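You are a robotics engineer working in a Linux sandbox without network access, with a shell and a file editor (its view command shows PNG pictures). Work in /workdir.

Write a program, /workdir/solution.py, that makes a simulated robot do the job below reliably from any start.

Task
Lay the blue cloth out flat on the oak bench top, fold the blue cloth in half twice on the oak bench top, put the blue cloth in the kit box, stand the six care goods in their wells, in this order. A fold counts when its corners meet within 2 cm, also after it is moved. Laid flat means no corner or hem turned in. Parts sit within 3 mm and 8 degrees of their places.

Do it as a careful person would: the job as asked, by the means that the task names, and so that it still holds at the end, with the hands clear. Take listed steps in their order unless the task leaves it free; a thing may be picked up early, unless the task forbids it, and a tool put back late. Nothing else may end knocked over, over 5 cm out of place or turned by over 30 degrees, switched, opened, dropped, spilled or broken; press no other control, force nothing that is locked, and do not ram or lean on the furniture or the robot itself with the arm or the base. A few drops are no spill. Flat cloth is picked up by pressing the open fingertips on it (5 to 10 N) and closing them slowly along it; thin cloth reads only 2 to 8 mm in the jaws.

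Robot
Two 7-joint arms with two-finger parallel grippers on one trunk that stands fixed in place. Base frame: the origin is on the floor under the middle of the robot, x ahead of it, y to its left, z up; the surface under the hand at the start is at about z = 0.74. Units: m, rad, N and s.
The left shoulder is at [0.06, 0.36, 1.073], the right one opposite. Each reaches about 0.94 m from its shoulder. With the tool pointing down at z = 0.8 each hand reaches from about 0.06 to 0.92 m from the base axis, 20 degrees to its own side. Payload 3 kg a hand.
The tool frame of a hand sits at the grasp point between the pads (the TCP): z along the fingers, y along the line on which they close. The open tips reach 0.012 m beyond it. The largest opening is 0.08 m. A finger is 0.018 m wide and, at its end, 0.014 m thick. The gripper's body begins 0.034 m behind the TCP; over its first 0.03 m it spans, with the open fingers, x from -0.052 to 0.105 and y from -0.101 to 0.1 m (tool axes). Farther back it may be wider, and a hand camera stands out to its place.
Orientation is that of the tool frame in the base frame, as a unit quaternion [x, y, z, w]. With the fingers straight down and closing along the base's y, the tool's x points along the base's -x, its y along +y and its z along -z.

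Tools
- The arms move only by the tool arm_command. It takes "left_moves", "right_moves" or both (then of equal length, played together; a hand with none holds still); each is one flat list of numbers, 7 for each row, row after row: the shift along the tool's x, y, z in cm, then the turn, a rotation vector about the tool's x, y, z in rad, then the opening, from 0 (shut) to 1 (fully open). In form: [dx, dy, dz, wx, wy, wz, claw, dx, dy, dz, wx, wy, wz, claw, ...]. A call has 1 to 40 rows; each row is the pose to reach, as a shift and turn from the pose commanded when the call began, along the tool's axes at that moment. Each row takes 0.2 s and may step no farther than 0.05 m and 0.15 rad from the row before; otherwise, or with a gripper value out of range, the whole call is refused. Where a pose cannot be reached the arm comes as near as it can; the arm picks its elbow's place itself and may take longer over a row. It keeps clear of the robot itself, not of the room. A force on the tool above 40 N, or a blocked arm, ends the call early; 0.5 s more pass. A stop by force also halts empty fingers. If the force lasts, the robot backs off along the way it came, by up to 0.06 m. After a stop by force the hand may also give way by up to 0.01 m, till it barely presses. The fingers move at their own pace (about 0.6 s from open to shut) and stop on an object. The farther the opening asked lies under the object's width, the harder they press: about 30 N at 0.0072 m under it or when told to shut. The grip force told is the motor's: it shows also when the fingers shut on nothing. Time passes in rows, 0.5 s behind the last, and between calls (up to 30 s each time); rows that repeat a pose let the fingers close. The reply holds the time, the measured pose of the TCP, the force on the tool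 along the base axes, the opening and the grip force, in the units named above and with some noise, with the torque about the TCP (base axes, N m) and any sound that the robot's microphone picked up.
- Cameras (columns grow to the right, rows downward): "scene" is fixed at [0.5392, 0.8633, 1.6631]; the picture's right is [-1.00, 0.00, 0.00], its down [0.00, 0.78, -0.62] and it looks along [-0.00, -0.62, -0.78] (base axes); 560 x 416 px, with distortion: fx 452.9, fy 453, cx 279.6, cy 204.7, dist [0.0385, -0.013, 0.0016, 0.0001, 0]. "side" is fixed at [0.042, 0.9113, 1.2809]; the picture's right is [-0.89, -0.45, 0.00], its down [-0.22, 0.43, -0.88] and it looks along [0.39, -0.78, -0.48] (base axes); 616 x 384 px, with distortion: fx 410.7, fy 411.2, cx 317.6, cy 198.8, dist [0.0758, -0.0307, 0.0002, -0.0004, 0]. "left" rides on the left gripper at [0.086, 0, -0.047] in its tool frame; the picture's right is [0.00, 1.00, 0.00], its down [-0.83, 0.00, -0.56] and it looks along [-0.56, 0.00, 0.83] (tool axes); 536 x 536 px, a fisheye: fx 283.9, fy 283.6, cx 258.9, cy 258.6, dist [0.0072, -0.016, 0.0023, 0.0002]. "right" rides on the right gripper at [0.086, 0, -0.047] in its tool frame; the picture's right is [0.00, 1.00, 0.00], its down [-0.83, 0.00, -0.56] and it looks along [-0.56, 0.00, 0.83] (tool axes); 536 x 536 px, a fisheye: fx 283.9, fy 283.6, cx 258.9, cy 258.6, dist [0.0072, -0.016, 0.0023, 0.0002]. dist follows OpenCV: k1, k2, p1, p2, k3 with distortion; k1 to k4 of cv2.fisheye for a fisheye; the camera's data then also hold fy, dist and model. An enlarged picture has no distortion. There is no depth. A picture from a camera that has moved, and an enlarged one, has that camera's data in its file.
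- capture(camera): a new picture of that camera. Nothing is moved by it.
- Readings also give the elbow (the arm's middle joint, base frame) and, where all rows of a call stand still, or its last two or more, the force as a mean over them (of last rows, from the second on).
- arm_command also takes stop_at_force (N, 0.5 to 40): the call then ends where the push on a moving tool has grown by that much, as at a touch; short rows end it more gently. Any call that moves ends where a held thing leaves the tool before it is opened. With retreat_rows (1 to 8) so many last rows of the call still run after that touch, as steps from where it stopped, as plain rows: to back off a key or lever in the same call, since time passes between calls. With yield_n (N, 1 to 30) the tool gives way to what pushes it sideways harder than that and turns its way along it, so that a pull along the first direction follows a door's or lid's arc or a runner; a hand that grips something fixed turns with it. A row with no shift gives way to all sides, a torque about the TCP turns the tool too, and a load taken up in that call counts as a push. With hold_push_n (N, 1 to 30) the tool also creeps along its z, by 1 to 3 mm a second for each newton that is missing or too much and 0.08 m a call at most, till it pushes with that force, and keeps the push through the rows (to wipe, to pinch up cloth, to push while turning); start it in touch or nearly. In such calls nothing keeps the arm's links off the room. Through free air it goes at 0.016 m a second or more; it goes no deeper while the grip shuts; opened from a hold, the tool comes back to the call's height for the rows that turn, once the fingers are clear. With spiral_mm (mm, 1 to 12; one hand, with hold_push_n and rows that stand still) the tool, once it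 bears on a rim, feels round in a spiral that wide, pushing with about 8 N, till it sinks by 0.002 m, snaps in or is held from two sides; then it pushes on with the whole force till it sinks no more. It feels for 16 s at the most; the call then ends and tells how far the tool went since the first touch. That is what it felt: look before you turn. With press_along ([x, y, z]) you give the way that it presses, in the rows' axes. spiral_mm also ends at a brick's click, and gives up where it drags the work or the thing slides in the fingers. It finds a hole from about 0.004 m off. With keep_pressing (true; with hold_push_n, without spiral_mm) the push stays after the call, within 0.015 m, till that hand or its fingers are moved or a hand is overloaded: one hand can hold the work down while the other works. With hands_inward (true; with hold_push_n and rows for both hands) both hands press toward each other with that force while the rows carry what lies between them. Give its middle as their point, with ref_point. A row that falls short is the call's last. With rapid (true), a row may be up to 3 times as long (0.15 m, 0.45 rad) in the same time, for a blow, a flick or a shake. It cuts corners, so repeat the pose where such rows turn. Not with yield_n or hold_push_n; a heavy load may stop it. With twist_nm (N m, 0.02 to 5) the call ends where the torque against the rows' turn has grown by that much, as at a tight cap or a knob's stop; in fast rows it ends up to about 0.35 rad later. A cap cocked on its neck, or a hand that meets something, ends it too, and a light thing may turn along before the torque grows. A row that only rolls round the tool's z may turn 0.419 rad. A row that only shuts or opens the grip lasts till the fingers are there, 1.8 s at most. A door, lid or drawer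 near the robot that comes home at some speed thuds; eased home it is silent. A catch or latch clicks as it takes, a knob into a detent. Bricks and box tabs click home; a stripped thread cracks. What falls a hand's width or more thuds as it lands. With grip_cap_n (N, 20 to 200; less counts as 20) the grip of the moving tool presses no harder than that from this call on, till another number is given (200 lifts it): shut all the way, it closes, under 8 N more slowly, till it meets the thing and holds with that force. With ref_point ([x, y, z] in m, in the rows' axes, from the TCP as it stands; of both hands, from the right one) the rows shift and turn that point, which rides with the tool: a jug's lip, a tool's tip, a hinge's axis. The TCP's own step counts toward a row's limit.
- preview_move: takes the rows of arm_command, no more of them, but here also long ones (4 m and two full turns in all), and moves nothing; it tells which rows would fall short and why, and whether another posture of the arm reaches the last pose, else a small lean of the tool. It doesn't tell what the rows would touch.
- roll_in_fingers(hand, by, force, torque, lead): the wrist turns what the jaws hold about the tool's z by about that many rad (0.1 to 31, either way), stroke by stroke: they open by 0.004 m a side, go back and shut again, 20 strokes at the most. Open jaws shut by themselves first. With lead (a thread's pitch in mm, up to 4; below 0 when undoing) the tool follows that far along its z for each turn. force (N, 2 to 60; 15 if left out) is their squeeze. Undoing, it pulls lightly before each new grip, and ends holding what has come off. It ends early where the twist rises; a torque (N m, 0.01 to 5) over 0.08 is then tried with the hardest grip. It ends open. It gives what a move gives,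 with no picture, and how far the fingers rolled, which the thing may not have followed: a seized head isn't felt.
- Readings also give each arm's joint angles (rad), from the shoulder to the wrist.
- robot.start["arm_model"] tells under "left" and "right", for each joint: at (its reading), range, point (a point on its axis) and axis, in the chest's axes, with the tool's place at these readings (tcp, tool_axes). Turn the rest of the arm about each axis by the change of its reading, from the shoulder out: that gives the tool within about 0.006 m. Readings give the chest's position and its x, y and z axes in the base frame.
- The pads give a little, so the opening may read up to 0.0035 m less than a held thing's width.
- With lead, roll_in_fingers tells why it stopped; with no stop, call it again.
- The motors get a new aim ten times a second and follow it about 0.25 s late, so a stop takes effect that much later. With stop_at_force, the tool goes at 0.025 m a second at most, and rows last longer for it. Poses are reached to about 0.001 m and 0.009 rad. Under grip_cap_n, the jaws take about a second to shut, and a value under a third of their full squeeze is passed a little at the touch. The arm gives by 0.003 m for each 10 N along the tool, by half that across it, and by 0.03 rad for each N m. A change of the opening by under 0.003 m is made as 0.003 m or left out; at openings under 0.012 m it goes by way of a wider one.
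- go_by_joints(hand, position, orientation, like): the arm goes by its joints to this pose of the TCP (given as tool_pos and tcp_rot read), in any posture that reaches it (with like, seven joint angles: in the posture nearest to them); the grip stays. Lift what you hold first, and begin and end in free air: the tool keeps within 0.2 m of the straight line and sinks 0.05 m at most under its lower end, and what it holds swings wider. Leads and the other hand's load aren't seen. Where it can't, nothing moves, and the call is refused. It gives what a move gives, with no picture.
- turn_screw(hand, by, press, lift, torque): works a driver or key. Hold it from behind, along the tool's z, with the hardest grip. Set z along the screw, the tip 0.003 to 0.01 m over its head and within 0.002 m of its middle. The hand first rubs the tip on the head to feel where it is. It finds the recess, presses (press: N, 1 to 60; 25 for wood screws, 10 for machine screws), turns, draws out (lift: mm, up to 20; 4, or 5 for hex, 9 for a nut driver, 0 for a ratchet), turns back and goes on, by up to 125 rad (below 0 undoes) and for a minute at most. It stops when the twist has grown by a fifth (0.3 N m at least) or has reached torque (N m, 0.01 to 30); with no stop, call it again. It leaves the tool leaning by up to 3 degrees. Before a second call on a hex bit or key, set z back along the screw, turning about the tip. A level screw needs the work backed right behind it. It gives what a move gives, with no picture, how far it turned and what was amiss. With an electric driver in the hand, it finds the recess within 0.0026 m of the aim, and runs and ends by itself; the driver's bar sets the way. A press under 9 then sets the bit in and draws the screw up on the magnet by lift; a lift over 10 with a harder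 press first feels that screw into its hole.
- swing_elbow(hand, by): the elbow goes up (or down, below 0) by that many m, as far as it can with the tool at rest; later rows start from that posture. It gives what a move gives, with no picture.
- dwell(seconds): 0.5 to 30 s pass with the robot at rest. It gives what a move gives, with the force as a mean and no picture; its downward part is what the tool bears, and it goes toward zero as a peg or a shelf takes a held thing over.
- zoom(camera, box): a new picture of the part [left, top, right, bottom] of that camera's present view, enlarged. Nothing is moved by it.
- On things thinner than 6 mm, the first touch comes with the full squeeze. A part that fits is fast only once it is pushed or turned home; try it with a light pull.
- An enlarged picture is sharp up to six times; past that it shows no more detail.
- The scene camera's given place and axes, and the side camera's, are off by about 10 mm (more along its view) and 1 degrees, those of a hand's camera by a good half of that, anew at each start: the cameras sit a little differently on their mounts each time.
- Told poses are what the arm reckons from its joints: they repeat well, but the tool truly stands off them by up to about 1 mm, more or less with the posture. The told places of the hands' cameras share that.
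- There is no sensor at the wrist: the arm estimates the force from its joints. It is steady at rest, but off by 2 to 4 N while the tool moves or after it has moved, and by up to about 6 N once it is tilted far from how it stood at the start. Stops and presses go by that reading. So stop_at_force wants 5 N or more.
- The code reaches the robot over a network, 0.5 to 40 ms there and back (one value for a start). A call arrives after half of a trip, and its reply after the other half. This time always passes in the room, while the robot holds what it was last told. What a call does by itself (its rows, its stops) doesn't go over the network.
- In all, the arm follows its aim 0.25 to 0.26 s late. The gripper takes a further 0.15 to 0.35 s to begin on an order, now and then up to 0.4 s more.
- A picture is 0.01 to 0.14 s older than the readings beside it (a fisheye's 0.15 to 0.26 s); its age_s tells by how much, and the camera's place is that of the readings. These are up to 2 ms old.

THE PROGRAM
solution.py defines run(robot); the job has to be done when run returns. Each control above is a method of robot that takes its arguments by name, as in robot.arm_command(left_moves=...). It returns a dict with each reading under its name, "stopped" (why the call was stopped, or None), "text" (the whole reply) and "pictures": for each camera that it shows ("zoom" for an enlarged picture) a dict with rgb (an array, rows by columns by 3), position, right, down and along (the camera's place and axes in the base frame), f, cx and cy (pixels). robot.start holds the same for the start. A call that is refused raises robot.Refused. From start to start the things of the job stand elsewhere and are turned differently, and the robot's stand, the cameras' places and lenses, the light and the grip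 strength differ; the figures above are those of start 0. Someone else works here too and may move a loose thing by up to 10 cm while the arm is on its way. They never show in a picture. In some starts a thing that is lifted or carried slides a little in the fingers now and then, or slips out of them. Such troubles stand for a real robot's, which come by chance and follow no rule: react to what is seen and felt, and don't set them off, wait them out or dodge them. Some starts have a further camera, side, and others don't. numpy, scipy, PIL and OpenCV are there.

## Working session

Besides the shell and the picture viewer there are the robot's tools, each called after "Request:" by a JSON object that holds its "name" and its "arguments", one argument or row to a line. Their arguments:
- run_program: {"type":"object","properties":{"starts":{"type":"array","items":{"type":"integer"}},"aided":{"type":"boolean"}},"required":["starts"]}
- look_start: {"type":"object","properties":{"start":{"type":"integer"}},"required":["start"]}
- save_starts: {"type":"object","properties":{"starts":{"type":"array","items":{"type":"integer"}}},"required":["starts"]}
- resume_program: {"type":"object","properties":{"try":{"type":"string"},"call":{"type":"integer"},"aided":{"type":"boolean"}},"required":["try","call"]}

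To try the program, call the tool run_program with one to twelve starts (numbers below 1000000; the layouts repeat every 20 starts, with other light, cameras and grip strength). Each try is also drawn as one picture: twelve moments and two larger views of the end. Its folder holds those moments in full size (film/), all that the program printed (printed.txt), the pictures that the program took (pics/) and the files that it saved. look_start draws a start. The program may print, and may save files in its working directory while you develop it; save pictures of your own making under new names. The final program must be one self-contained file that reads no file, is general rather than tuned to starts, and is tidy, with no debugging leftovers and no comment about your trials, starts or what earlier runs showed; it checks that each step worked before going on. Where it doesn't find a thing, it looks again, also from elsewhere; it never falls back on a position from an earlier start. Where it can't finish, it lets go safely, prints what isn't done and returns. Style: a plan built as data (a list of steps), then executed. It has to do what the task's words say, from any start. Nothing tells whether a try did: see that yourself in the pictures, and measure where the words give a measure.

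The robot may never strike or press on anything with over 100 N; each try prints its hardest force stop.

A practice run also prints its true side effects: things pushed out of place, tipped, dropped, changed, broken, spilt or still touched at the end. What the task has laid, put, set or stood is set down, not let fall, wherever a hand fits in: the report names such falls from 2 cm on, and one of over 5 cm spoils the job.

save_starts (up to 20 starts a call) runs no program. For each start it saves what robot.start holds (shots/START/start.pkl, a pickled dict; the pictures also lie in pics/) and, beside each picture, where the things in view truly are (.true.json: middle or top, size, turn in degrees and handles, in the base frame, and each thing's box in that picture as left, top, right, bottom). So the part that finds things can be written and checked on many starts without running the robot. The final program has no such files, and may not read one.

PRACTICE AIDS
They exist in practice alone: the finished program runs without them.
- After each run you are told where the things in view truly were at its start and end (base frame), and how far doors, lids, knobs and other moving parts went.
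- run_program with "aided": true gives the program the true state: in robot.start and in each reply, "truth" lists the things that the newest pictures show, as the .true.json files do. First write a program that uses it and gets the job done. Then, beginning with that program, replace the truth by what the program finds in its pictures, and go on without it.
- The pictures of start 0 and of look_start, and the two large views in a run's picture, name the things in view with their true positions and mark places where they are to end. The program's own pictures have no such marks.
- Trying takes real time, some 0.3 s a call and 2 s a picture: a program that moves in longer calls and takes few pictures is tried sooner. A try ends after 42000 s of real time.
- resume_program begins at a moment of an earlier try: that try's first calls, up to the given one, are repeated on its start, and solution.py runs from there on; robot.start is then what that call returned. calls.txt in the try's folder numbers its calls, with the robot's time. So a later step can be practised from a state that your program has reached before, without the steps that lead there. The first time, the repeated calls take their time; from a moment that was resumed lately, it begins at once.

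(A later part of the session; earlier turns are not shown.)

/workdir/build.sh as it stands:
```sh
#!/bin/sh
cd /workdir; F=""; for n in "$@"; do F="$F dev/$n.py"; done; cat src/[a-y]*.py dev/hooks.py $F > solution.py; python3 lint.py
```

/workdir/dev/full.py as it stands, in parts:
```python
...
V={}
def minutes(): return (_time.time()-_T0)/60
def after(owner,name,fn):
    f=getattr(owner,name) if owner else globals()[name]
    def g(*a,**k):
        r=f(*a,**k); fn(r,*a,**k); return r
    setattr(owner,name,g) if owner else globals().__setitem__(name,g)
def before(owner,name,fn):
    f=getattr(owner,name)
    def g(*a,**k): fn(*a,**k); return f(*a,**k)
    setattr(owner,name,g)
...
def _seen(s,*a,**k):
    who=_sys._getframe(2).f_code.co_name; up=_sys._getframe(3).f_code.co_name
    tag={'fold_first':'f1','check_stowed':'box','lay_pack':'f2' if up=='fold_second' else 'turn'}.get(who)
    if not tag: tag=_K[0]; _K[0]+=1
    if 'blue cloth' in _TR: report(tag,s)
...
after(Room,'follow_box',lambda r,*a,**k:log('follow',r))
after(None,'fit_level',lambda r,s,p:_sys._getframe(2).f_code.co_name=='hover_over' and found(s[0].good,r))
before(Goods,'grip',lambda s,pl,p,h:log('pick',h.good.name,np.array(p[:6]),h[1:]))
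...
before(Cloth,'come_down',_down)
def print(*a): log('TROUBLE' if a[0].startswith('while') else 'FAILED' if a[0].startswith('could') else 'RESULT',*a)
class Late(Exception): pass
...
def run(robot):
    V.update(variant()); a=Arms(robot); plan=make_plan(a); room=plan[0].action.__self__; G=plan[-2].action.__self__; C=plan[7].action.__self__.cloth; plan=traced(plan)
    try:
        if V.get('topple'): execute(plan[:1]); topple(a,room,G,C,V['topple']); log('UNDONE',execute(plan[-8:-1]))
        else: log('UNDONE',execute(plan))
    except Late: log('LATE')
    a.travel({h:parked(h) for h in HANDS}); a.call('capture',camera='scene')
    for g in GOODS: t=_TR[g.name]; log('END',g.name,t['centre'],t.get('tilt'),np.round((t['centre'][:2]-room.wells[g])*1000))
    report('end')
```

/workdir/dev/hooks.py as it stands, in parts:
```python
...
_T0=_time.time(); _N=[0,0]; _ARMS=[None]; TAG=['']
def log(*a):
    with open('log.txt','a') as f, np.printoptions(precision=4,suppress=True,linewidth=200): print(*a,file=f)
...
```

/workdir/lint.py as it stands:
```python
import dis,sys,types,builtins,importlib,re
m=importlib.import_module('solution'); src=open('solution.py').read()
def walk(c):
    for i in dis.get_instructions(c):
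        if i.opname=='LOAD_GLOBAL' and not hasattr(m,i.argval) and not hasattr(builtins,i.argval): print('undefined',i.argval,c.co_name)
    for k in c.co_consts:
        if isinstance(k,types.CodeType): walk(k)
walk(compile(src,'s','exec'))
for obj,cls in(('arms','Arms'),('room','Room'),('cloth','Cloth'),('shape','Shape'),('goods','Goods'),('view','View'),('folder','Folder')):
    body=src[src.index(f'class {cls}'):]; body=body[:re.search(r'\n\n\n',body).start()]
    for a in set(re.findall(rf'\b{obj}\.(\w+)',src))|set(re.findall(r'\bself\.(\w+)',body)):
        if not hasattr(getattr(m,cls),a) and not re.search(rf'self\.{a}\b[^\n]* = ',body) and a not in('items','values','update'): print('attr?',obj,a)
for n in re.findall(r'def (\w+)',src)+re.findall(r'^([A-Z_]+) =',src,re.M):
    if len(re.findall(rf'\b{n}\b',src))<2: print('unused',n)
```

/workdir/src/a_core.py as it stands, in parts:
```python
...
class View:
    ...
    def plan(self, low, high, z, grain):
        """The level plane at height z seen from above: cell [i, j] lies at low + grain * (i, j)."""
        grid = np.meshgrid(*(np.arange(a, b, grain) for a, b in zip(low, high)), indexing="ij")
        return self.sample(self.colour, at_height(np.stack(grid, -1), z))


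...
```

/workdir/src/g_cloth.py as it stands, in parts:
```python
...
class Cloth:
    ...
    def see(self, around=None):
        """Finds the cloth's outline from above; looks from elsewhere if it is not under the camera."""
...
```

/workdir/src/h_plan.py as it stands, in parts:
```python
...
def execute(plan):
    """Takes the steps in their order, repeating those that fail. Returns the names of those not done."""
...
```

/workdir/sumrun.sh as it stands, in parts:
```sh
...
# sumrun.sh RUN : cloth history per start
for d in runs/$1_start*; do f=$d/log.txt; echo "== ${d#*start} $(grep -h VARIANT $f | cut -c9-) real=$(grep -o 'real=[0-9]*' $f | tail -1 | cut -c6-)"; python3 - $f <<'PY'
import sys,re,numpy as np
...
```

Request:
{"name": "run_program", "arguments": {
  "starts": [60,61,62,63,64,65,66,68,69,70,72,77],
  "aided": true
}}

```text
start 60: the program crashed; ended at 0 s after 0 calls; force stops 0; side effects: none; picture: runs/051_start60/film.png
truly, at the start (base frame, m): blue cloth middle [0.616, 0.327, 0.76], its own corners [[0.531, 0.369, 0.746], [0.606, 0.312, 0.741], [0.586, 0.267, 0.743], [0.659, 0.414, 0.741]], 24% lying open; oak bench top top [0.69, -0.04, 0.74], turned -90.0 degrees; kit box top [0.6, -0.218, 0.744], turned -90.0 degrees; teal wash bottle middle [0.465, -0.134, 0.775], turned -50.0 degrees; yellow wax stick middle [0.522, -0.01, 0.768], turned 143.0 degrees; pink polish jar middle [0.406, -0.254, 0.761], turned -122.0 degrees; red dusting brush middle [0.379, -0.425, 0.768], turned 6.0 degrees; green silk reel middle [0.481, -0.507, 0.763], turned 149.0 degrees; purple pearl vial middle [0.374, -0.196, 0.765], turned 101.0 degrees; navy kit box middle [0.6, -0.27, 0.753], turned -90.0 degrees; purple seed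 bead jar middle [0.975, 0.28, 0.782], turned -81.0 degrees
truly, at the end (base frame, m): blue cloth middle [0.616, 0.327, 0.76], its own corners [[0.531, 0.369, 0.746], [0.606, 0.312, 0.741], [0.586, 0.267, 0.743], [0.659, 0.414, 0.741]], 24% lying open; oak bench top top [0.69, -0.04, 0.74], turned -90.0 degrees; kit box top [0.6, -0.218, 0.744], turned -90.0 degrees; teal wash bottle middle [0.465, -0.134, 0.775], turned -50.0 degrees; yellow wax stick middle [0.522, -0.01, 0.768], turned 143.0 degrees; pink polish jar middle [0.406, -0.254, 0.761], turned -122.0 degrees; red dusting brush middle [0.379, -0.425, 0.768], turned 6.0 degrees; green silk reel middle [0.481, -0.507, 0.763], turned 149.0 degrees; purple pearl vial middle [0.374, -0.196, 0.765], turned 101.0 degrees; navy kit box middle [0.6, -0.27, 0.753], turned -90.0 degrees; purple seed bead jar middle [0.975, 0.28, 0.782], turned -81.0 degrees
Traceback (most recent call last):
  File "solution.py", line 1875, in run
    V.update(variant()); a=Arms(robot); plan=make_plan(a); room=plan[0].action.__self__; G=plan[-2].action.__self__; C=plan[7].action.__self__.cloth; plan=traced(plan)
             ~~~~~~~^^
  File "solution.py", line 1813, in variant
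    log('VARIANT',L[0]); return eval('dict('+L[0]+')')
    ~~~^^^^^^^^^^^^^^^^
  File "solution.py", line 1757, in log
    with open('log.txt','a') as f, np.printoptions(precision=4,suppress=True,linewidth=200): print(*a,file=f)
                                                                                             ~~~~~^^^^^^^^^^^
TypeError: print() got an unexpected keyword argument 'file'

start 61: the program crashed; ended at 0 s after 0 calls; force stops 0; side effects: none; picture: runs/051_start61/film.png
truly, at the start (base frame, m): blue cloth middle [0.677, 0.165, 0.76], its own corners [[0.602, 0.235, 0.744], [0.647, 0.173, 0.743], [0.642, 0.098, 0.772], [0.762, 0.228, 0.741]], 25% lying open; oak bench top top [0.74, -0.14, 0.74], turned -90.0 degrees; kit box top [0.65, -0.318, 0.744], turned -90.0 degrees; teal wash bottle middle [0.498, -0.26, 0.775], turned -16.0 degrees; yellow wax stick middle [0.443, -0.365, 0.768], turned 30.0 degrees; pink polish jar middle [0.594, -0.109, 0.761], turned 7.0 degrees; red dusting brush middle [0.512, -0.447, 0.768], turned 33.0 degrees; green silk reel middle [0.418, -0.279, 0.763], turned 161.0 degrees; purple pearl vial middle [0.568, -0.182, 0.765], turned 167.0 degrees; navy kit box middle [0.65, -0.37, 0.753], turned -90.0 degrees; purple seed bead jar middle [1.025, 0.18, 0.782], turned -81.0 degrees; green seed bead jar middle [1.035, 0.27, 0.782], turned -90.0 degrees
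truly, at the end (base frame, m): blue cloth middle [0.677, 0.165, 0.76], its own corners [[0.602, 0.235, 0.744], [0.647, 0.173, 0.743], [0.642, 0.098, 0.772], [0.762, 0.228, 0.741]], 25% lying open; oak bench top top [0.74, -0.14, 0.74], turned -90.0 degrees; kit box top [0.65, -0.318, 0.744], turned -90.0 degrees; teal wash bottle middle [0.498, -0.26, 0.775], turned -16.0 degrees; yellow wax stick middle [0.443, -0.365, 0.768], turned 30.0 degrees; pink polish jar middle [0.594, -0.109, 0.761], turned 7.0 degrees; red dusting brush middle [0.512, -0.447, 0.768], turned 33.0 degrees; green silk reel middle [0.418, -0.279, 0.763], turned 161.0 degrees; purple pearl vial middle [0.568, -0.182, 0.765], turned 167.0 degrees; navy kit box middle [0.65, -0.37, 0.753], turned -90.0 degrees; purple seed bead jar middle [1.025, 0.18, 0.782], turned -81.0 degrees; green seed bead jar middle [1.035, 0.27, 0.782], turned -90.0 degrees
Traceback (most recent call last):
  File "solution.py", line 1875, in run
    V.update(variant()); a=Arms(robot); plan=make_plan(a); room=plan[0].action.__self__; G=plan[-2].action.__self__; C=plan[7].action.__self__.cloth; plan=traced(plan)
             ~~~~~~~^^
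  File "solution.py", line 1813, in variant
    log('VARIANT',L[0]); return eval('dict('+L[0]+')')
    ~~~^^^^^^^^^^^^^^^^
  File "solution.py", line 1757, in log
    with open('log.txt','a') as f, np.printoptions(precision=4,suppress=True,linewidth=200): print(*a,file=f)
                                                                                             ~~~~~^^^^^^^^^^^
TypeError: print() got an unexpected keyword argument 'file'

start 62: the program crashed; ended at 0 s after 0 calls; force stops 0; side effects: none; picture: runs/051_start62/film.png
truly, at the start (base frame, m): blue cloth middle [0.53, 0.279, 0.759], its own corners [[0.459, 0.334, 0.76], [0.521, 0.277, 0.74], [0.5, 0.222, 0.742], [0.576, 0.364, 0.741]], 26% lying open; oak bench top top [0.59, -0.09, 0.74], turned -90.0 degrees; kit box top [0.5, -0.268, 0.744], turned -90.0 degrees; teal wash bottle middle [0.283, -0.321, 0.775], turned 44.0 degrees; yellow wax stick middle [0.377, -0.058, 0.768], turned -34.0 degrees; pink polish jar middle [0.299, -0.205, 0.761], turned 108.0 degrees; red dusting brush middle [0.355, -0.404, 0.768], turned 11.0 degrees; green silk reel middle [0.36, -0.578, 0.763], turned 87.0 degrees; purple pearl vial middle [0.33, -0.513, 0.765], turned -81.0 degrees; navy kit box middle [0.5, -0.32, 0.753], turned -90.0 degrees; purple seed bead jar middle [0.875, 0.23, 0.782], turned -81.0 degrees; green seed bead jar middle [0.885, 0.32, 0.782], turned -90.0 degrees; orange seed bead jar middle [0.87, 0.41, 0.782], turned -99.0 degrees
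truly, at the end (base frame, m): blue cloth middle [0.53, 0.279, 0.759], its own corners [[0.459, 0.334, 0.76], [0.521, 0.277, 0.74], [0.5, 0.222, 0.742], [0.576, 0.364, 0.741]], 26% lying open; oak bench top top [0.59, -0.09, 0.74], turned -90.0 degrees; kit box top [0.5, -0.268, 0.744], turned -90.0 degrees; teal wash bottle middle [0.283, -0.321, 0.775], turned 44.0 degrees; yellow wax stick middle [0.377, -0.058, 0.768], turned -34.0 degrees; pink polish jar middle [0.299, -0.205, 0.761], turned 108.0 degrees; red dusting brush middle [0.355, -0.404, 0.768], turned 11.0 degrees; green silk reel middle [0.36, -0.578, 0.763], turned 87.0 degrees; purple pearl vial middle [0.33, -0.513, 0.765], turned -81.0 degrees; navy kit box middle [0.5, -0.32, 0.753], turned -90.0 degrees; purple seed bead jar middle [0.875, 0.23, 0.782], turned -81.0 degrees; green seed bead jar middle [0.885, 0.32, 0.782], turned -90.0 degrees; orange seed bead jar middle [0.87, 0.41, 0.782], turned -99.0 degrees
Traceback (most recent call last):
  File "solution.py", line 1875, in run
    V.update(variant()); a=Arms(robot); plan=make_plan(a); room=plan[0].action.__self__; G=plan[-2].action.__self__; C=plan[7].action.__self__.cloth; plan=traced(plan)
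             ~~~~~~~^^
  File "solution.py", line 1813, in variant
    log('VARIANT',L[0]); return eval('dict('+L[0]+')')
    ~~~^^^^^^^^^^^^^^^^
  File "solution.py", line 1757, in log
    with open('log.txt','a') as f, np.printoptions(precision=4,suppress=True,linewidth=200): print(*a,file=f)
                                                                                             ~~~~~^^^^^^^^^^^
TypeError: print() got an unexpected keyword argument 'file'

start 63: the program crashed; ended at 0 s after 0 calls; force stops 0; side effects: none; picture: runs/051_start63/film.png
truly, at the start (base frame, m): blue cloth middle [0.567, 0.358, 0.76], its own corners [[0.463, 0.354, 0.749], [0.539, 0.319, 0.743], [0.6, 0.264, 0.757], [0.611, 0.438, 0.741]], 25% lying open; oak bench top top [0.69, 0.01, 0.74], turned -90.0 degrees; kit box top [0.6, -0.168, 0.744], turned -90.0 degrees; teal wash bottle middle [0.383, -0.354, 0.775], turned 135.0 degrees; yellow wax stick middle [0.533, -0.441, 0.768], turned 7.0 degrees; pink polish jar middle [0.516, 0.053, 0.761], turned -88.0 degrees; red dusting brush middle [0.371, -0.238, 0.768], turned -4.0 degrees; green silk reel middle [0.455, -0.263, 0.763], turned 111.0 degrees; purple pearl vial middle [0.404, -0.305, 0.765], turned -14.0 degrees; navy kit box middle [0.6, -0.22, 0.753], turned -90.0 degrees
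truly, at the end (base frame, m): blue cloth middle [0.567, 0.358, 0.76], its own corners [[0.463, 0.354, 0.749], [0.539, 0.319, 0.743], [0.6, 0.264, 0.757], [0.611, 0.438, 0.741]], 25% lying open; oak bench top top [0.69, 0.01, 0.74], turned -90.0 degrees; kit box top [0.6, -0.168, 0.744], turned -90.0 degrees; teal wash bottle middle [0.383, -0.354, 0.775], turned 135.0 degrees; yellow wax stick middle [0.533, -0.441, 0.768], turned 7.0 degrees; pink polish jar middle [0.516, 0.053, 0.761], turned -88.0 degrees; red dusting brush middle [0.371, -0.238, 0.768], turned -4.0 degrees; green silk reel middle [0.455, -0.263, 0.763], turned 111.0 degrees; purple pearl vial middle [0.404, -0.305, 0.765], turned -14.0 degrees; navy kit box middle [0.6, -0.22, 0.753], turned -90.0 degrees
Traceback (most recent call last):
  File "solution.py", line 1875, in run
    V.update(variant()); a=Arms(robot); plan=make_plan(a); room=plan[0].action.__self__; G=plan[-2].action.__self__; C=plan[7].action.__self__.cloth; plan=traced(plan)
             ~~~~~~~^^
  File "solution.py", line 1813, in variant
    log('VARIANT',L[0]); return eval('dict('+L[0]+')')
    ~~~^^^^^^^^^^^^^^^^
  File "solution.py", line 1757, in log
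    with open('log.txt','a') as f, np.printoptions(precision=4,suppress=True,linewidth=200): print(*a,file=f)
                                                                                             ~~~~~^^^^^^^^^^^
TypeError: print() got an unexpected keyword argument 'file'

start 64: the program crashed; ended at 0 s after 0 calls; force stops 0; side effects: none; picture: runs/051_start64/film.png
truly, at the start (base frame, m): blue cloth middle [0.604, 0.157, 0.759], its own corners [[0.535, 0.229, 0.755], [0.58, 0.163, 0.741], [0.575, 0.091, 0.745], [0.69, 0.21, 0.741]], 29% lying open; oak bench top top [0.74, -0.09, 0.74], turned -90.0 degrees; kit box top [0.65, -0.268, 0.744], turned -90.0 degrees; teal wash bottle middle [0.471, -0.191, 0.775], turned -63.0 degrees; yellow wax stick middle [0.48, -0.312, 0.768], turned 83.0 degrees; pink polish jar middle [0.446, -0.111, 0.761], turned -118.0 degrees; red dusting brush middle [0.457, -0.486, 0.768], turned 1.0 degrees; green silk reel middle [0.467, -0.379, 0.763], turned -96.0 degrees; purple pearl vial middle [0.526, -0.042, 0.765], turned 79.0 degrees; navy kit box middle [0.65, -0.32, 0.753], turned -90.0 degrees
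truly, at the end (base frame, m): blue cloth middle [0.604, 0.157, 0.759], its own corners [[0.535, 0.229, 0.755], [0.58, 0.163, 0.741], [0.575, 0.091, 0.745], [0.69, 0.21, 0.741]], 29% lying open; oak bench top top [0.74, -0.09, 0.74], turned -90.0 degrees; kit box top [0.65, -0.268, 0.744], turned -90.0 degrees; teal wash bottle middle [0.471, -0.191, 0.775], turned -63.0 degrees; yellow wax stick middle [0.48, -0.312, 0.768], turned 83.0 degrees; pink polish jar middle [0.446, -0.111, 0.761], turned -118.0 degrees; red dusting brush middle [0.457, -0.486, 0.768], turned 1.0 degrees; green silk reel middle [0.467, -0.379, 0.763], turned -96.0 degrees; purple pearl vial middle [0.526, -0.042, 0.765], turned 79.0 degrees; navy kit box middle [0.65, -0.32, 0.753], turned -90.0 degrees
Traceback (most recent call last):
  File "solution.py", line 1875, in run
    V.update(variant()); a=Arms(robot); plan=make_plan(a); room=plan[0].action.__self__; G=plan[-2].action.__self__; C=plan[7].action.__self__.cloth; plan=traced(plan)
             ~~~~~~~^^
  File "solution.py", line 1813, in variant
    log('VARIANT',L[0]); return eval('dict('+L[0]+')')
    ~~~^^^^^^^^^^^^^^^^
  File "solution.py", line 1757, in log
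    with open('log.txt','a') as f, np.printoptions(precision=4,suppress=True,linewidth=200): print(*a,file=f)
                                                                                             ~~~~~^^^^^^^^^^^
TypeError: print() got an unexpected keyword argument 'file'

start 65: the program crashed; ended at 0 s after 0 calls; force stops 0; side effects: none; picture: runs/051_start65/film.png
truly, at the start (base frame, m): blue cloth middle [0.547, 0.423, 0.757], its own corners [[0.471, 0.487, 0.746], [0.535, 0.417, 0.74], [0.527, 0.293, 0.741], [0.634, 0.503, 0.741]], 32% lying open; oak bench top top [0.64, 0.06, 0.74], turned -90.0 degrees; kit box top [0.55, -0.118, 0.744], turned -90.0 degrees; teal wash bottle middle [0.33, -0.331, 0.775], turned 81.0 degrees; yellow wax stick middle [0.417, -0.362, 0.768], turned 157.0 degrees; pink polish jar middle [0.388, -0.159, 0.761], turned -132.0 degrees; red dusting brush middle [0.49, -0.429, 0.768], turned 26.0 degrees; green silk reel middle [0.33, -0.229, 0.763], turned 24.0 degrees; purple pearl vial middle [0.412, 0.035, 0.765], turned -66.0 degrees; navy kit box middle [0.55, -0.17, 0.753], turned -90.0 degrees; purple seed bead jar middle [0.925, 0.38, 0.782], turned -81.0 degrees
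truly, at the end (base frame, m): blue cloth middle [0.547, 0.423, 0.757], its own corners [[0.471, 0.487, 0.746], [0.535, 0.417, 0.74], [0.527, 0.293, 0.741], [0.634, 0.503, 0.741]], 32% lying open; oak bench top top [0.64, 0.06, 0.74], turned -90.0 degrees; kit box top [0.55, -0.118, 0.744], turned -90.0 degrees; teal wash bottle middle [0.33, -0.331, 0.775], turned 81.0 degrees; yellow wax stick middle [0.417, -0.362, 0.768], turned 157.0 degrees; pink polish jar middle [0.388, -0.159, 0.761], turned -132.0 degrees; red dusting brush middle [0.49, -0.429, 0.768], turned 26.0 degrees; green silk reel middle [0.33, -0.229, 0.763], turned 24.0 degrees; purple pearl vial middle [0.412, 0.035, 0.765], turned -66.0 degrees; navy kit box middle [0.55, -0.17, 0.753], turned -90.0 degrees; purple seed bead jar middle [0.925, 0.38, 0.782], turned -81.0 degrees
Traceback (most recent call last):
  File "solution.py", line 1875, in run
    V.update(variant()); a=Arms(robot); plan=make_plan(a); room=plan[0].action.__self__; G=plan[-2].action.__self__; C=plan[7].action.__self__.cloth; plan=traced(plan)
             ~~~~~~~^^
  File "solution.py", line 1813, in variant
    log('VARIANT',L[0]); return eval('dict('+L[0]+')')
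    ~~~^^^^^^^^^^^^^^^^
  File "solution.py", line 1757, in log
    with open('log.txt','a') as f, np.printoptions(precision=4,suppress=True,linewidth=200): print(*a,file=f)
                                                                                             ~~~~~^^^^^^^^^^^
TypeError: print() got an unexpected keyword argument 'file'

start 66: the program crashed; ended at 0 s after 0 calls; force stops 0; side effects: none; picture: runs/051_start66/film.png
truly, at the start (base frame, m): blue cloth middle [0.456, 0.239, 0.761], its own corners [[0.374, 0.268, 0.753], [0.447, 0.235, 0.741], [0.422, 0.182, 0.741], [0.501, 0.337, 0.741]], 24% lying open; oak bench top top [0.59, -0.09, 0.74], turned -90.0 degrees; kit box top [0.5, -0.268, 0.744], turned -90.0 degrees; teal wash bottle middle [0.408, -0.503, 0.775], turned -80.0 degrees; yellow wax stick middle [0.364, -0.231, 0.768], turned 68.0 degrees; pink polish jar middle [0.374, -0.119, 0.761], turned 7.0 degrees; red dusting brush middle [0.303, -0.413, 0.768], turned -24.0 degrees; green silk reel middle [0.36, -0.288, 0.763], turned 93.0 degrees; purple pearl vial middle [0.29, -0.493, 0.765], turned -11.0 degrees; navy kit box middle [0.5, -0.32, 0.753], turned -90.0 degrees; purple seed bead jar middle [0.875, 0.23, 0.782], turned -81.0 degrees; green seed bead jar middle [0.885, 0.32, 0.782], turned -90.0 degrees
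truly, at the end (base frame, m): blue cloth middle [0.456, 0.239, 0.761], its own corners [[0.374, 0.268, 0.753], [0.447, 0.235, 0.741], [0.422, 0.182, 0.741], [0.501, 0.337, 0.741]], 24% lying open; oak bench top top [0.59, -0.09, 0.74], turned -90.0 degrees; kit box top [0.5, -0.268, 0.744], turned -90.0 degrees; teal wash bottle middle [0.408, -0.503, 0.775], turned -80.0 degrees; yellow wax stick middle [0.364, -0.231, 0.768], turned 68.0 degrees; pink polish jar middle [0.374, -0.119, 0.761], turned 7.0 degrees; red dusting brush middle [0.303, -0.413, 0.768], turned -24.0 degrees; green silk reel middle [0.36, -0.288, 0.763], turned 93.0 degrees; purple pearl vial middle [0.29, -0.493, 0.765], turned -11.0 degrees; navy kit box middle [0.5, -0.32, 0.753], turned -90.0 degrees; purple seed bead jar middle [0.875, 0.23, 0.782], turned -81.0 degrees; green seed bead jar middle [0.885, 0.32, 0.782], turned -90.0 degrees
Traceback (most recent call last):
  File "solution.py", line 1875, in run
    V.update(variant()); a=Arms(robot); plan=make_plan(a); room=plan[0].action.__self__; G=plan[-2].action.__self__; C=plan[7].action.__self__.cloth; plan=traced(plan)
             ~~~~~~~^^
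  File "solution.py", line 1813, in variant
    log('VARIANT',L[0]); return eval('dict('+L[0]+')')
    ~~~^^^^^^^^^^^^^^^^
  File "solution.py", line 1757, in log
    with open('log.txt','a') as f, np.printoptions(precision=4,suppress=True,linewidth=200): print(*a,file=f)
                                                                                             ~~~~~^^^^^^^^^^^
TypeError: print() got an unexpected keyword argument 'file'

start 68: the program crashed; ended at 0 s after 0 calls; force stops 0; side effects: none; picture: runs/051_start68/film.png
truly, at the start (base frame, m): blue cloth middle [0.451, 0.436, 0.758], its own corners [[0.351, 0.44, 0.751], [0.434, 0.422, 0.741], [0.473, 0.364, 0.755], [0.446, 0.542, 0.741]], 29% lying open; oak bench top top [0.54, 0.06, 0.74], turned -90.0 degrees; kit box top [0.45, -0.118, 0.744], turned -90.0 degrees; teal wash bottle middle [0.269, 0.069, 0.775], turned 47.0 degrees; yellow wax stick middle [0.306, -0.005, 0.768], turned -146.0 degrees; pink polish jar middle [0.29, -0.191, 0.761], turned 88.0 degrees; red dusting brush middle [0.396, -0.369, 0.768], turned 3.0 degrees; green silk reel middle [0.315, -0.313, 0.763], turned 177.0 degrees; purple pearl vial middle [0.255, -0.276, 0.765], turned 146.0 degrees; navy kit box middle [0.45, -0.17, 0.753], turned -90.0 degrees
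truly, at the end (base frame, m): blue cloth middle [0.451, 0.436, 0.758], its own corners [[0.351, 0.44, 0.751], [0.434, 0.422, 0.741], [0.473, 0.364, 0.755], [0.446, 0.542, 0.741]], 29% lying open; oak bench top top [0.54, 0.06, 0.74], turned -90.0 degrees; kit box top [0.45, -0.118, 0.744], turned -90.0 degrees; teal wash bottle middle [0.269, 0.069, 0.775], turned 47.0 degrees; yellow wax stick middle [0.306, -0.005, 0.768], turned -146.0 degrees; pink polish jar middle [0.29, -0.191, 0.761], turned 88.0 degrees; red dusting brush middle [0.396, -0.369, 0.768], turned 3.0 degrees; green silk reel middle [0.315, -0.313, 0.763], turned 177.0 degrees; purple pearl vial middle [0.255, -0.276, 0.765], turned 146.0 degrees; navy kit box middle [0.45, -0.17, 0.753], turned -90.0 degrees
Traceback (most recent call last):
  File "solution.py", line 1875, in run
    V.update(variant()); a=Arms(robot); plan=make_plan(a); room=plan[0].action.__self__; G=plan[-2].action.__self__; C=plan[7].action.__self__.cloth; plan=traced(plan)
             ~~~~~~~^^
  File "solution.py", line 1813, in variant
    log('VARIANT',L[0]); return eval('dict('+L[0]+')')
    ~~~^^^^^^^^^^^^^^^^
  File "solution.py", line 1757, in log
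    with open('log.txt','a') as f, np.printoptions(precision=4,suppress=True,linewidth=200): print(*a,file=f)
                                                                                             ~~~~~^^^^^^^^^^^
TypeError: print() got an unexpected keyword argument 'file'

start 69: the program crashed; ended at 0 s after 0 calls; force stops 0; side effects: none; picture: runs/051_start69/film.png
truly, at the start (base frame, m): blue cloth middle [0.584, 0.232, 0.756], its own corners [[0.508, 0.314, 0.753], [0.561, 0.233, 0.741], [0.592, 0.089, 0.741], [0.651, 0.296, 0.741]], 31% lying open; oak bench top top [0.64, -0.09, 0.74], turned -90.0 degrees; kit box top [0.55, -0.268, 0.744], turned -90.0 degrees; teal wash bottle middle [0.352, -0.225, 0.775], turned 7.0 degrees; yellow wax stick middle [0.411, -0.225, 0.768], turned 156.0 degrees; pink polish jar middle [0.434, -0.123, 0.761], turned 100.0 degrees; red dusting brush middle [0.387, -0.48, 0.768], turned -18.0 degrees; green silk reel middle [0.317, -0.292, 0.763], turned 80.0 degrees; purple pearl vial middle [0.385, -0.341, 0.765], turned 173.0 degrees; navy kit box middle [0.55, -0.32, 0.753], turned -90.0 degrees
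truly, at the end (base frame, m): blue cloth middle [0.584, 0.232, 0.756], its own corners [[0.508, 0.314, 0.753], [0.561, 0.233, 0.741], [0.592, 0.089, 0.741], [0.651, 0.296, 0.741]], 31% lying open; oak bench top top [0.64, -0.09, 0.74], turned -90.0 degrees; kit box top [0.55, -0.268, 0.744], turned -90.0 degrees; teal wash bottle middle [0.352, -0.225, 0.775], turned 7.0 degrees; yellow wax stick middle [0.411, -0.225, 0.768], turned 156.0 degrees; pink polish jar middle [0.434, -0.123, 0.761], turned 100.0 degrees; red dusting brush middle [0.387, -0.48, 0.768], turned -18.0 degrees; green silk reel middle [0.317, -0.292, 0.763], turned 80.0 degrees; purple pearl vial middle [0.385, -0.341, 0.765], turned 173.0 degrees; navy kit box middle [0.55, -0.32, 0.753], turned -90.0 degrees
Traceback (most recent call last):
  File "solution.py", line 1875, in run
    V.update(variant()); a=Arms(robot); plan=make_plan(a); room=plan[0].action.__self__; G=plan[-2].action.__self__; C=plan[7].action.__self__.cloth; plan=traced(plan)
             ~~~~~~~^^
  File "solution.py", line 1813, in variant
    log('VARIANT',L[0]); return eval('dict('+L[0]+')')
    ~~~^^^^^^^^^^^^^^^^
  File "solution.py", line 1757, in log
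    with open('log.txt','a') as f, np.printoptions(precision=4,suppress=True,linewidth=200): print(*a,file=f)
                                                                                             ~~~~~^^^^^^^^^^^
TypeError: print() got an unexpected keyword argument 'file'

start 70: the program crashed; ended at 0 s after 0 calls; force stops 0; side effects: none; picture: runs/051_start70/film.png
truly, at the start (base frame, m): blue cloth middle [0.641, 0.133, 0.757], its own corners [[0.541, 0.146, 0.747], [0.625, 0.119, 0.741], [0.672, 0.08, 0.757], [0.672, 0.227, 0.741]], 29% lying open; oak bench top top [0.74, -0.14, 0.74], turned -90.0 degrees; kit box top [0.65, -0.318, 0.744], turned -90.0 degrees; teal wash bottle middle [0.438, -0.357, 0.775], turned -147.0 degrees; yellow wax stick middle [0.558, -0.622, 0.768], turned -147.0 degrees; pink polish jar middle [0.459, -0.272, 0.761], turned 156.0 degrees; red dusting brush middle [0.603, -0.543, 0.768], turned -23.0 degrees; green silk reel middle [0.499, -0.128, 0.763], turned 114.0 degrees; purple pearl vial middle [0.517, -0.513, 0.765], turned -130.0 degrees; navy kit box middle [0.65, -0.37, 0.753], turned -90.0 degrees
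truly, at the end (base frame, m): blue cloth middle [0.641, 0.133, 0.757], its own corners [[0.541, 0.146, 0.747], [0.625, 0.119, 0.741], [0.672, 0.08, 0.757], [0.672, 0.227, 0.741]], 29% lying open; oak bench top top [0.74, -0.14, 0.74], turned -90.0 degrees; kit box top [0.65, -0.318, 0.744], turned -90.0 degrees; teal wash bottle middle [0.438, -0.357, 0.775], turned -147.0 degrees; yellow wax stick middle [0.558, -0.622, 0.768], turned -147.0 degrees; pink polish jar middle [0.459, -0.272, 0.761], turned 156.0 degrees; red dusting brush middle [0.603, -0.543, 0.768], turned -23.0 degrees; green silk reel middle [0.499, -0.128, 0.763], turned 114.0 degrees; purple pearl vial middle [0.517, -0.513, 0.765], turned -130.0 degrees; navy kit box middle [0.65, -0.37, 0.753], turned -90.0 degrees
Traceback (most recent call last):
  File "solution.py", line 1875, in run
    V.update(variant()); a=Arms(robot); plan=make_plan(a); room=plan[0].action.__self__; G=plan[-2].action.__self__; C=plan[7].action.__self__.cloth; plan=traced(plan)
             ~~~~~~~^^
  File "solution.py", line 1813, in variant
    log('VARIANT',L[0]); return eval('dict('+L[0]+')')
    ~~~^^^^^^^^^^^^^^^^
  File "solution.py", line 1757, in log
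    with open('log.txt','a') as f, np.printoptions(precision=4,suppress=True,linewidth=200): print(*a,file=f)
                                                                                             ~~~~~^^^^^^^^^^^
TypeError: print() got an unexpected keyword argument 'file'

start 72: the program crashed; ended at 0 s after 0 calls; force stops 0; side effects: none; picture: runs/051_start72/film.png
truly, at the start (base frame, m): blue cloth middle [0.696, 0.382, 0.759], its own corners [[0.611, 0.443, 0.751], [0.672, 0.391, 0.741], [0.667, 0.324, 0.753], [0.773, 0.479, 0.741]], 32% lying open; oak bench top top [0.79, 0.01, 0.74], turned -90.0 degrees; kit box top [0.7, -0.168, 0.744], turned -90.0 degrees; teal wash bottle middle [0.643, 0.089, 0.775], turned 47.0 degrees; yellow wax stick middle [0.518, -0.219, 0.768], turned 27.0 degrees; pink polish jar middle [0.568, -0.428, 0.761], turned 144.0 degrees; red dusting brush middle [0.514, -0.387, 0.768], turned 4.0 degrees; green silk reel middle [0.552, -0.097, 0.763], turned 155.0 degrees; purple pearl vial middle [0.483, -0.304, 0.765], turned -70.0 degrees; navy kit box middle [0.7, -0.22, 0.753], turned -90.0 degrees
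truly, at the end (base frame, m): blue cloth middle [0.696, 0.382, 0.759], its own corners [[0.611, 0.443, 0.751], [0.672, 0.391, 0.741], [0.667, 0.324, 0.753], [0.773, 0.479, 0.741]], 32% lying open; oak bench top top [0.79, 0.01, 0.74], turned -90.0 degrees; kit box top [0.7, -0.168, 0.744], turned -90.0 degrees; teal wash bottle middle [0.643, 0.089, 0.775], turned 47.0 degrees; yellow wax stick middle [0.518, -0.219, 0.768], turned 27.0 degrees; pink polish jar middle [0.568, -0.428, 0.761], turned 144.0 degrees; red dusting brush middle [0.514, -0.387, 0.768], turned 4.0 degrees; green silk reel middle [0.552, -0.097, 0.763], turned 155.0 degrees; purple pearl vial middle [0.483, -0.304, 0.765], turned -70.0 degrees; navy kit box middle [0.7, -0.22, 0.753], turned -90.0 degrees
Traceback (most recent call last):
  File "solution.py", line 1875, in run
    V.update(variant()); a=Arms(robot); plan=make_plan(a); room=plan[0].action.__self__; G=plan[-2].action.__self__; C=plan[7].action.__self__.cloth; plan=traced(plan)
             ~~~~~~~^^
  File "solution.py", line 1813, in variant
    log('VARIANT',L[0]); return eval('dict('+L[0]+')')
    ~~~^^^^^^^^^^^^^^^^
  File "solution.py", line 1757, in log
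    with open('log.txt','a') as f, np.printoptions(precision=4,suppress=True,linewidth=200): print(*a,file=f)
                                                                                             ~~~~~^^^^^^^^^^^
TypeError: print() got an unexpected keyword argument 'file'

start 77: the program crashed; ended at 0 s after 0 calls; force stops 0; side effects: none; picture: runs/051_start77/film.png
truly, at the start (base frame, m): blue cloth middle [0.541, 0.432, 0.757], its own corners [[0.441, 0.451, 0.766], [0.514, 0.42, 0.742], [0.547, 0.33, 0.755], [0.595, 0.526, 0.741]], 27% lying open; oak bench top top [0.64, 0.06, 0.74], turned -90.0 degrees; kit box top [0.55, -0.118, 0.744], turned -90.0 degrees; teal wash bottle middle [0.382, -0.184, 0.775], turned -36.0 degrees; yellow wax stick middle [0.518, -0.381, 0.768], turned 64.0 degrees; pink polish jar middle [0.429, 0.098, 0.761], turned 82.0 degrees; red dusting brush middle [0.475, -0.379, 0.768], turned -8.0 degrees; green silk reel middle [0.386, -0.44, 0.763], turned -28.0 degrees; purple pearl vial middle [0.439, -0.375, 0.765], turned 109.0 degrees; navy kit box middle [0.55, -0.17, 0.753], turned -90.0 degrees
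truly, at the end (base frame, m): blue cloth middle [0.541, 0.432, 0.757], its own corners [[0.441, 0.451, 0.766], [0.514, 0.42, 0.742], [0.547, 0.33, 0.755], [0.595, 0.526, 0.741]], 27% lying open; oak bench top top [0.64, 0.06, 0.74], turned -90.0 degrees; kit box top [0.55, -0.118, 0.744], turned -90.0 degrees; teal wash bottle middle [0.382, -0.184, 0.775], turned -36.0 degrees; yellow wax stick middle [0.518, -0.381, 0.768], turned 64.0 degrees; pink polish jar middle [0.429, 0.098, 0.761], turned 82.0 degrees; red dusting brush middle [0.475, -0.379, 0.768], turned -8.0 degrees; green silk reel middle [0.386, -0.44, 0.763], turned -28.0 degrees; purple pearl vial middle [0.439, -0.375, 0.765], turned 109.0 degrees; navy kit box middle [0.55, -0.17, 0.753], turned -90.0 degrees
Traceback (most recent call last):
  File "solution.py", line 1875, in run
    V.update(variant()); a=Arms(robot); plan=make_plan(a); room=plan[0].action.__self__; G=plan[-2].action.__self__; C=plan[7].action.__self__.cloth; plan=traced(plan)
             ~~~~~~~^^
  File "solution.py", line 1813, in variant
    log('VARIANT',L[0]); return eval('dict('+L[0]+')')
    ~~~^^^^^^^^^^^^^^^^
  File "solution.py", line 1757, in log
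    with open('log.txt','a') as f, np.printoptions(precision=4,suppress=True,linewidth=200): print(*a,file=f)
                                                                                             ~~~~~^^^^^^^^^^^
TypeError: print() got an unexpected keyword argument 'file'
```

```bash
cd /workdir; python3 - <<'E'
p='dev/hooks.py'; s=open(p).read()
s=s.replace("def log(*a):","_print=print\ndef log(*a):").replace("linewidth=200): print(*a,file=f)","linewidth=200): _print(*a,file=f)")
open(p,'w').write(s)
p='dev/full.py'; s=open(p).read()
s=s.replace("def after(owner","def safely(fn,*a,**k):\n    try: fn(*a,**k)\n    except Late: raise\n    except Exception as e: log('HOOKERR',repr(e))\ndef after(owner")
s=s.replace("r=f(*a,**k); fn(r,*a,**k); return r","r=f(*a,**k); safely(fn,r,*a,**k); return r").replace("def g(*a,**k): fn(*a,**k); return f(*a,**k)","def g(*a,**k): safely(fn,*a,**k); return f(*a,**k)")
s=s.replace("who=_sys._getframe(2).f_code.co_name; up=_sys._getframe(3).f_code.co_name","who=_sys._getframe(3).f_code.co_name; up=_sys._getframe(4).f_code.co_name").replace("_sys._getframe(2).f_code.co_name=='hover_over'","_sys._getframe(3).f_code.co_name=='hover_over'")
s=s.replace("        else: log('UNDONE',execute(plan))","        elif V.get('quick'): execute(plan[:1]); C.see(); log('UNDONE',execute(plan[-3:-2]))\n        else: log('UNDONE',execute(plan))")
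s=s.replace("def print(*a): log(","def print(*a): _print(*a); log(")
open(p,'w').write(s)
E
./build.sh res full; echo 'quick=1' > queue.txt
```

```text
attr? room min
attr? goods get
unused start_id
unused thing
unused rebuild
```

Request:
{"name": "run_program", "arguments": {
  "starts": [65],
  "aided": true
}}

```text
start 65: the program ran to its end; ended at 75 s after 52 calls; force stops 0; side effects: none; picture: runs/052_start65/film.png
truly, at the start (base frame, m): blue cloth middle [0.547, 0.423, 0.757], its own corners [[0.471, 0.487, 0.746], [0.535, 0.417, 0.74], [0.527, 0.293, 0.741], [0.634, 0.503, 0.741]], 32% lying open; oak bench top top [0.64, 0.06, 0.74], turned -90.0 degrees; kit box top [0.55, -0.118, 0.744], turned -90.0 degrees; teal wash bottle middle [0.33, -0.331, 0.775], turned 81.0 degrees; yellow wax stick middle [0.417, -0.362, 0.768], turned 157.0 degrees; pink polish jar middle [0.388, -0.159, 0.761], turned -132.0 degrees; red dusting brush middle [0.49, -0.429, 0.768], turned 26.0 degrees; green silk reel middle [0.33, -0.229, 0.763], turned 24.0 degrees; purple pearl vial middle [0.412, 0.035, 0.765], turned -66.0 degrees; navy kit box middle [0.55, -0.17, 0.753], turned -90.0 degrees; purple seed bead jar middle [0.925, 0.38, 0.782], turned -81.0 degrees
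truly, at the end (base frame, m): blue cloth middle [0.547, 0.423, 0.757], its own corners [[0.471, 0.487, 0.746], [0.535, 0.417, 0.74], [0.527, 0.293, 0.741], [0.634, 0.503, 0.741]], 32% lying open; oak bench top top [0.64, 0.06, 0.74], turned -90.0 degrees; kit box top [0.548, -0.118, 0.744], turned -90.0 degrees; teal wash bottle middle [0.612, -0.237, 0.779], turned 75.0 degrees; yellow wax stick middle [0.417, -0.362, 0.768], turned 157.0 degrees; pink polish jar middle [0.388, -0.159, 0.761], turned -132.0 degrees; red dusting brush middle [0.49, -0.429, 0.768], turned 26.0 degrees; green silk reel middle [0.33, -0.229, 0.763], turned 24.0 degrees; purple pearl vial middle [0.412, 0.035, 0.765], turned -66.0 degrees; navy kit box middle [0.548, -0.17, 0.753], turned -90.0 degrees; purple seed bead jar middle [0.925, 0.38, 0.782], turned -81.0 degrees
```

```bash
cd /workdir; cut -c1-210 runs/052_start65/log.txt | sed -e 's/real=[0-9]* //' -e 's/ F=\[[^]]*\]//g' -e 's/ g=[0-9.]*//g' | tail -52; cat runs/052_start65/printed.txt
```

```text
#18  n=4  clk=25.1 R=[0.5537, -0.264, 0.9102, 1.5722, -0.0014, 0.0014] o=0.0799 e=-0.3309 q3=-0.157
#19 snap10 right see_look-the-bench ([[0.471, 0.487, 0.746], [0.535, 0.417, 0.74], [0.527, 0.293, 0.741], [0.634, 0.503, 0.741]], 0.32, 0.793)
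#20  n=3  clk=26.7 R=[0.5538, -0.2638, 0.9403, 1.5736, 0.0, -0.0057] o=0.0799 e=-0.3377 q3=-0.157
#21 go_by_joints n=0 {'hand': 'right'} clk=29.6 R=[0.5541, -0.2637, 0.94, -0.004, -0.004, 0.0] o=0.0799 e=-0.337 q3=-0.192
#22  n=4  clk=30.9 R=[0.5536, -0.2632, 0.91, -0.002, 0.004, -0.0] o=0.0799 e=-0.33 q3=-0.187
#23 snap11 right see_look-the-bench ([[0.471, 0.487, 0.746], [0.535, 0.417, 0.74], [0.527, 0.293, 0.741], [0.634, 0.503, 0.741]], 0.32, 0.793)
#24  n=4  clk=32.6 R=[0.4841, -0.2633, 0.9099, 0.006, -0.002, -0.0] o=0.0799 e=-0.3481 q3=-0.173
#25 snap12 right see_look-the-bench ([[0.471, 0.487, 0.746], [0.535, 0.417, 0.74], [0.527, 0.293, 0.741], [0.634, 0.503, 0.741]], 0.32, 0.793)
edges [ 0.2914  0.9871 -0.5376  0.6567] bay [ 0.5543 -0.1182] work [0.55   0.1703]
#26  n=16  clk=37.3 L=[0.5499, 0.2432, 1.0396, -1.5708, 0.0029, 0.4536] o=0.0799 e=0.33 q3=0.44 R=[0.5801, -0.2701, 0.9601, 1.568, 0.0, 0.0] o=0.0799 
#27 snap13 left see_look-the-bench ([[0.471, 0.487, 0.746], [0.535, 0.417, 0.74], [0.527, 0.293, 0.741], [0.634, 0.503, 0.741]], 0.32, 0.793)
SHAPE 0 area 0.308 frame [169 221] miss 56 | open 0.32 top 0.793 [ 95 124 235 163 201 131] [[-71, 62], [-7, -8], [-15, -132], [92, 78]]
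STEP stand the teal wash bottle in its well call 27
#28  n=15  clk=41.0 L=[0.56, 0.3802, 1.0208, 0.002, 0.0, -0.004] o=0.0799 e=0.3571 q3=0.216
#29  n=2  clk=41.9 R=[0.58, -0.2702, 0.9601, 1.568, 0.0, 0.0] o=0.0799 e=-0.3369 q3=-0.166
#30 go_by_joints n=0 {'hand': 'right'} clk=44.9 R=[0.5802, -0.2703, 0.9601, -0.104, 0.0039, -0.0022] o=0.0799 e=-0.3391 q3=-0.068
#31  n=6  clk=46.6 R=[0.5716, -0.2134, 1.0337, -0.0041, -0.4046, 0.0008] o=0.0799 e=-0.3231 q3=-0.017
#32 snap14 right see_stand-teal-well ([[0.471, 0.487, 0.746], [0.535, 0.417, 0.74], [0.527, 0.293, 0.741], [0.634, 0.503, 0.741]], 0.32, 0.793)
#33  n=10  clk=49.2 R=[0.3316, -0.3267, 0.899, 0.2073, -0.1971, -0.0406] o=0.047 e=-0.368 q3=-0.01
#34 snap15 right see_stand-teal-well ([[0.471, 0.487, 0.746], [0.535, 0.417, 0.74], [0.527, 0.293, 0.741], [0.634, 0.503, 0.741]], 0.32, 0.793)
#35  n=3  clk=50.4 R=[0.399, -0.3157, 0.8799, 0.2053, -0.1934, -0.0381] o=0.047 e=-0.3549 q3=-0.005
#36 snap16 right see_stand-teal-well ([[0.471, 0.487, 0.746], [0.535, 0.417, 0.74], [0.527, 0.293, 0.741], [0.634, 0.503, 0.741]], 0.32, 0.793)
found teal wash bottle stands fit 0.86 err [-0.4  1.2  0. ] tilt 0 0 yaw 81.0 0
pick teal wash bottle [ 0.3296 -0.3298  0.7814  0.197  -0.1961 -0.0392] (0.031, 0.041400000000000006, -0.2, None)
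#37  n=6  clk=52.3 R=[0.329, -0.3296, 0.8365, 0.1973, -0.2016, -0.0381] o=0.047 e=-0.3572 q3=-0.009
#38 snap17 right see_stand-teal-well ([[0.471, 0.487, 0.746], [0.535, 0.417, 0.74], [0.527, 0.293, 0.741], [0.634, 0.503, 0.741]], 0.32, 0.793)
found teal wash bottle stands fit 0.94 err [-0.2  1.2  0. ] tilt 0 0 yaw 81.0 0
#39  n=6  clk=54.1 R=[0.3305, -0.3294, 0.7812, 0.1973, -0.1917, -0.0371] o=0.047 e=-0.3472 q3=-0.012
#40  n=1  clk=55.7 R=[0.3305, -0.3294, 0.7813, 0.1973, -0.1917, -0.0371] o=0.0293 e=-0.3472 q3=-0.012
#41  n=5  clk=57.2 R=[0.3299, -0.3297, 0.9008, 0.1973, -0.1917, -0.0371] o=0.0293 e=-0.3671 q3=-0.005
#42  n=18  clk=61.4 R=[0.6896, -0.2302, 0.8989, 0.0985, -0.2013, -0.024] o=0.0293 e=-0.315 q3=0.031
#43 snap18 right see_stand-teal-well ([[0.471, 0.487, 0.746], [0.535, 0.417, 0.74], [0.527, 0.293, 0.741], [0.634, 0.503, 0.741]], 0.32, 0.793)
follow 0.001775033532688683
slide -1 fit 0.91
#44  n=4  clk=63.1 R=[0.6129, -0.2363, 0.8995, 0.1065, -0.1972, -0.0246] o=0.0293 e=-0.3231 q3=0.04
#45  n=4  clk=64.4 R=[0.6131, -0.2361, 0.8306, 0.1085, -0.1976, -0.0168] o=0.0293 e=-0.318 q3=0.042
#46  n=1  clk=65.1 R=[0.6145, -0.237, 0.8302, 0.0985, -0.1974, -0.0238] o=0.0293 e=-0.3169 q3=0.037
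#47  n=20 {'stop_at_force': 6} clk=69.9 R=[0.6128, -0.2368, 0.7857, 0.0985, -0.1979, -0.0138] o=0.0293 e=-0.314 q3=0.04 STOP stopped in row 20 (right hand): the force on the 
release [ 0.6128 -0.2368  0.7857]
#48  n=1  clk=70.8 R=[0.6129, -0.2369, 0.7857, 0.0985, -0.1979, -0.0138] o=0.0473 e=-0.314 q3=0.04
#49  n=3  clk=71.9 R=[0.6123, -0.237, 0.8259, 0.0985, -0.1979, -0.0138] o=0.0473 e=-0.318 q3=0.042
#50  n=2  clk=72.8 R=[0.6132, -0.2367, 0.8995, 0.0985, -0.1979, -0.0138] o=0.0473 e=-0.3241 q3=0.045
UNDONE []
#51  n=7  clk=74.8 L=[0.56, 0.3797, 1.0204, -0.002, -0.0, -0.002] o=0.0799 e=0.357 q3=0.216 R=[0.5601, -0.3795, 1.0208, 0.004, -0.002, -0.0] o=0.0799 
#52 snap19 scene see_stand-teal-well ([[0.471, 0.487, 0.746], [0.535, 0.417, 0.74], [0.527, 0.293, 0.741], [0.634, 0.503, 0.741]], 0.32, 0.793)
END pink polish jar [0.388, -0.159, 0.761] 0 [-103.   77.]
END green silk reel [0.33, -0.229, 0.763] 0 [-225.   59.]
END purple pearl vial [0.412, 0.035, 0.765] 0 [-79. 323.]
END yellow wax stick [0.417, -0.362, 0.768] 0 [-138. -126.]
END red dusting brush [0.49, -0.429, 0.768] 0 [-123. -140.]
END teal wash bottle [0.612, -0.237, 0.779] 0 [-1. -0.]
SHAPE end | open 0.32 top 0.793 [ 95 124 235 163 201 131] [[-71, 62], [-7, -8], [-15, -132], [92, 78]]
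```

```bash
cd /workdir; printf 'turns=3\nturns=1\nturns=3\ntopple=2\nturns=1\nturns=3\nturns=1\nturns=3\ntopple=3\nturns=1\nturns=3\nturns=1\n' > queue.txt
```

```text
(no output)
```

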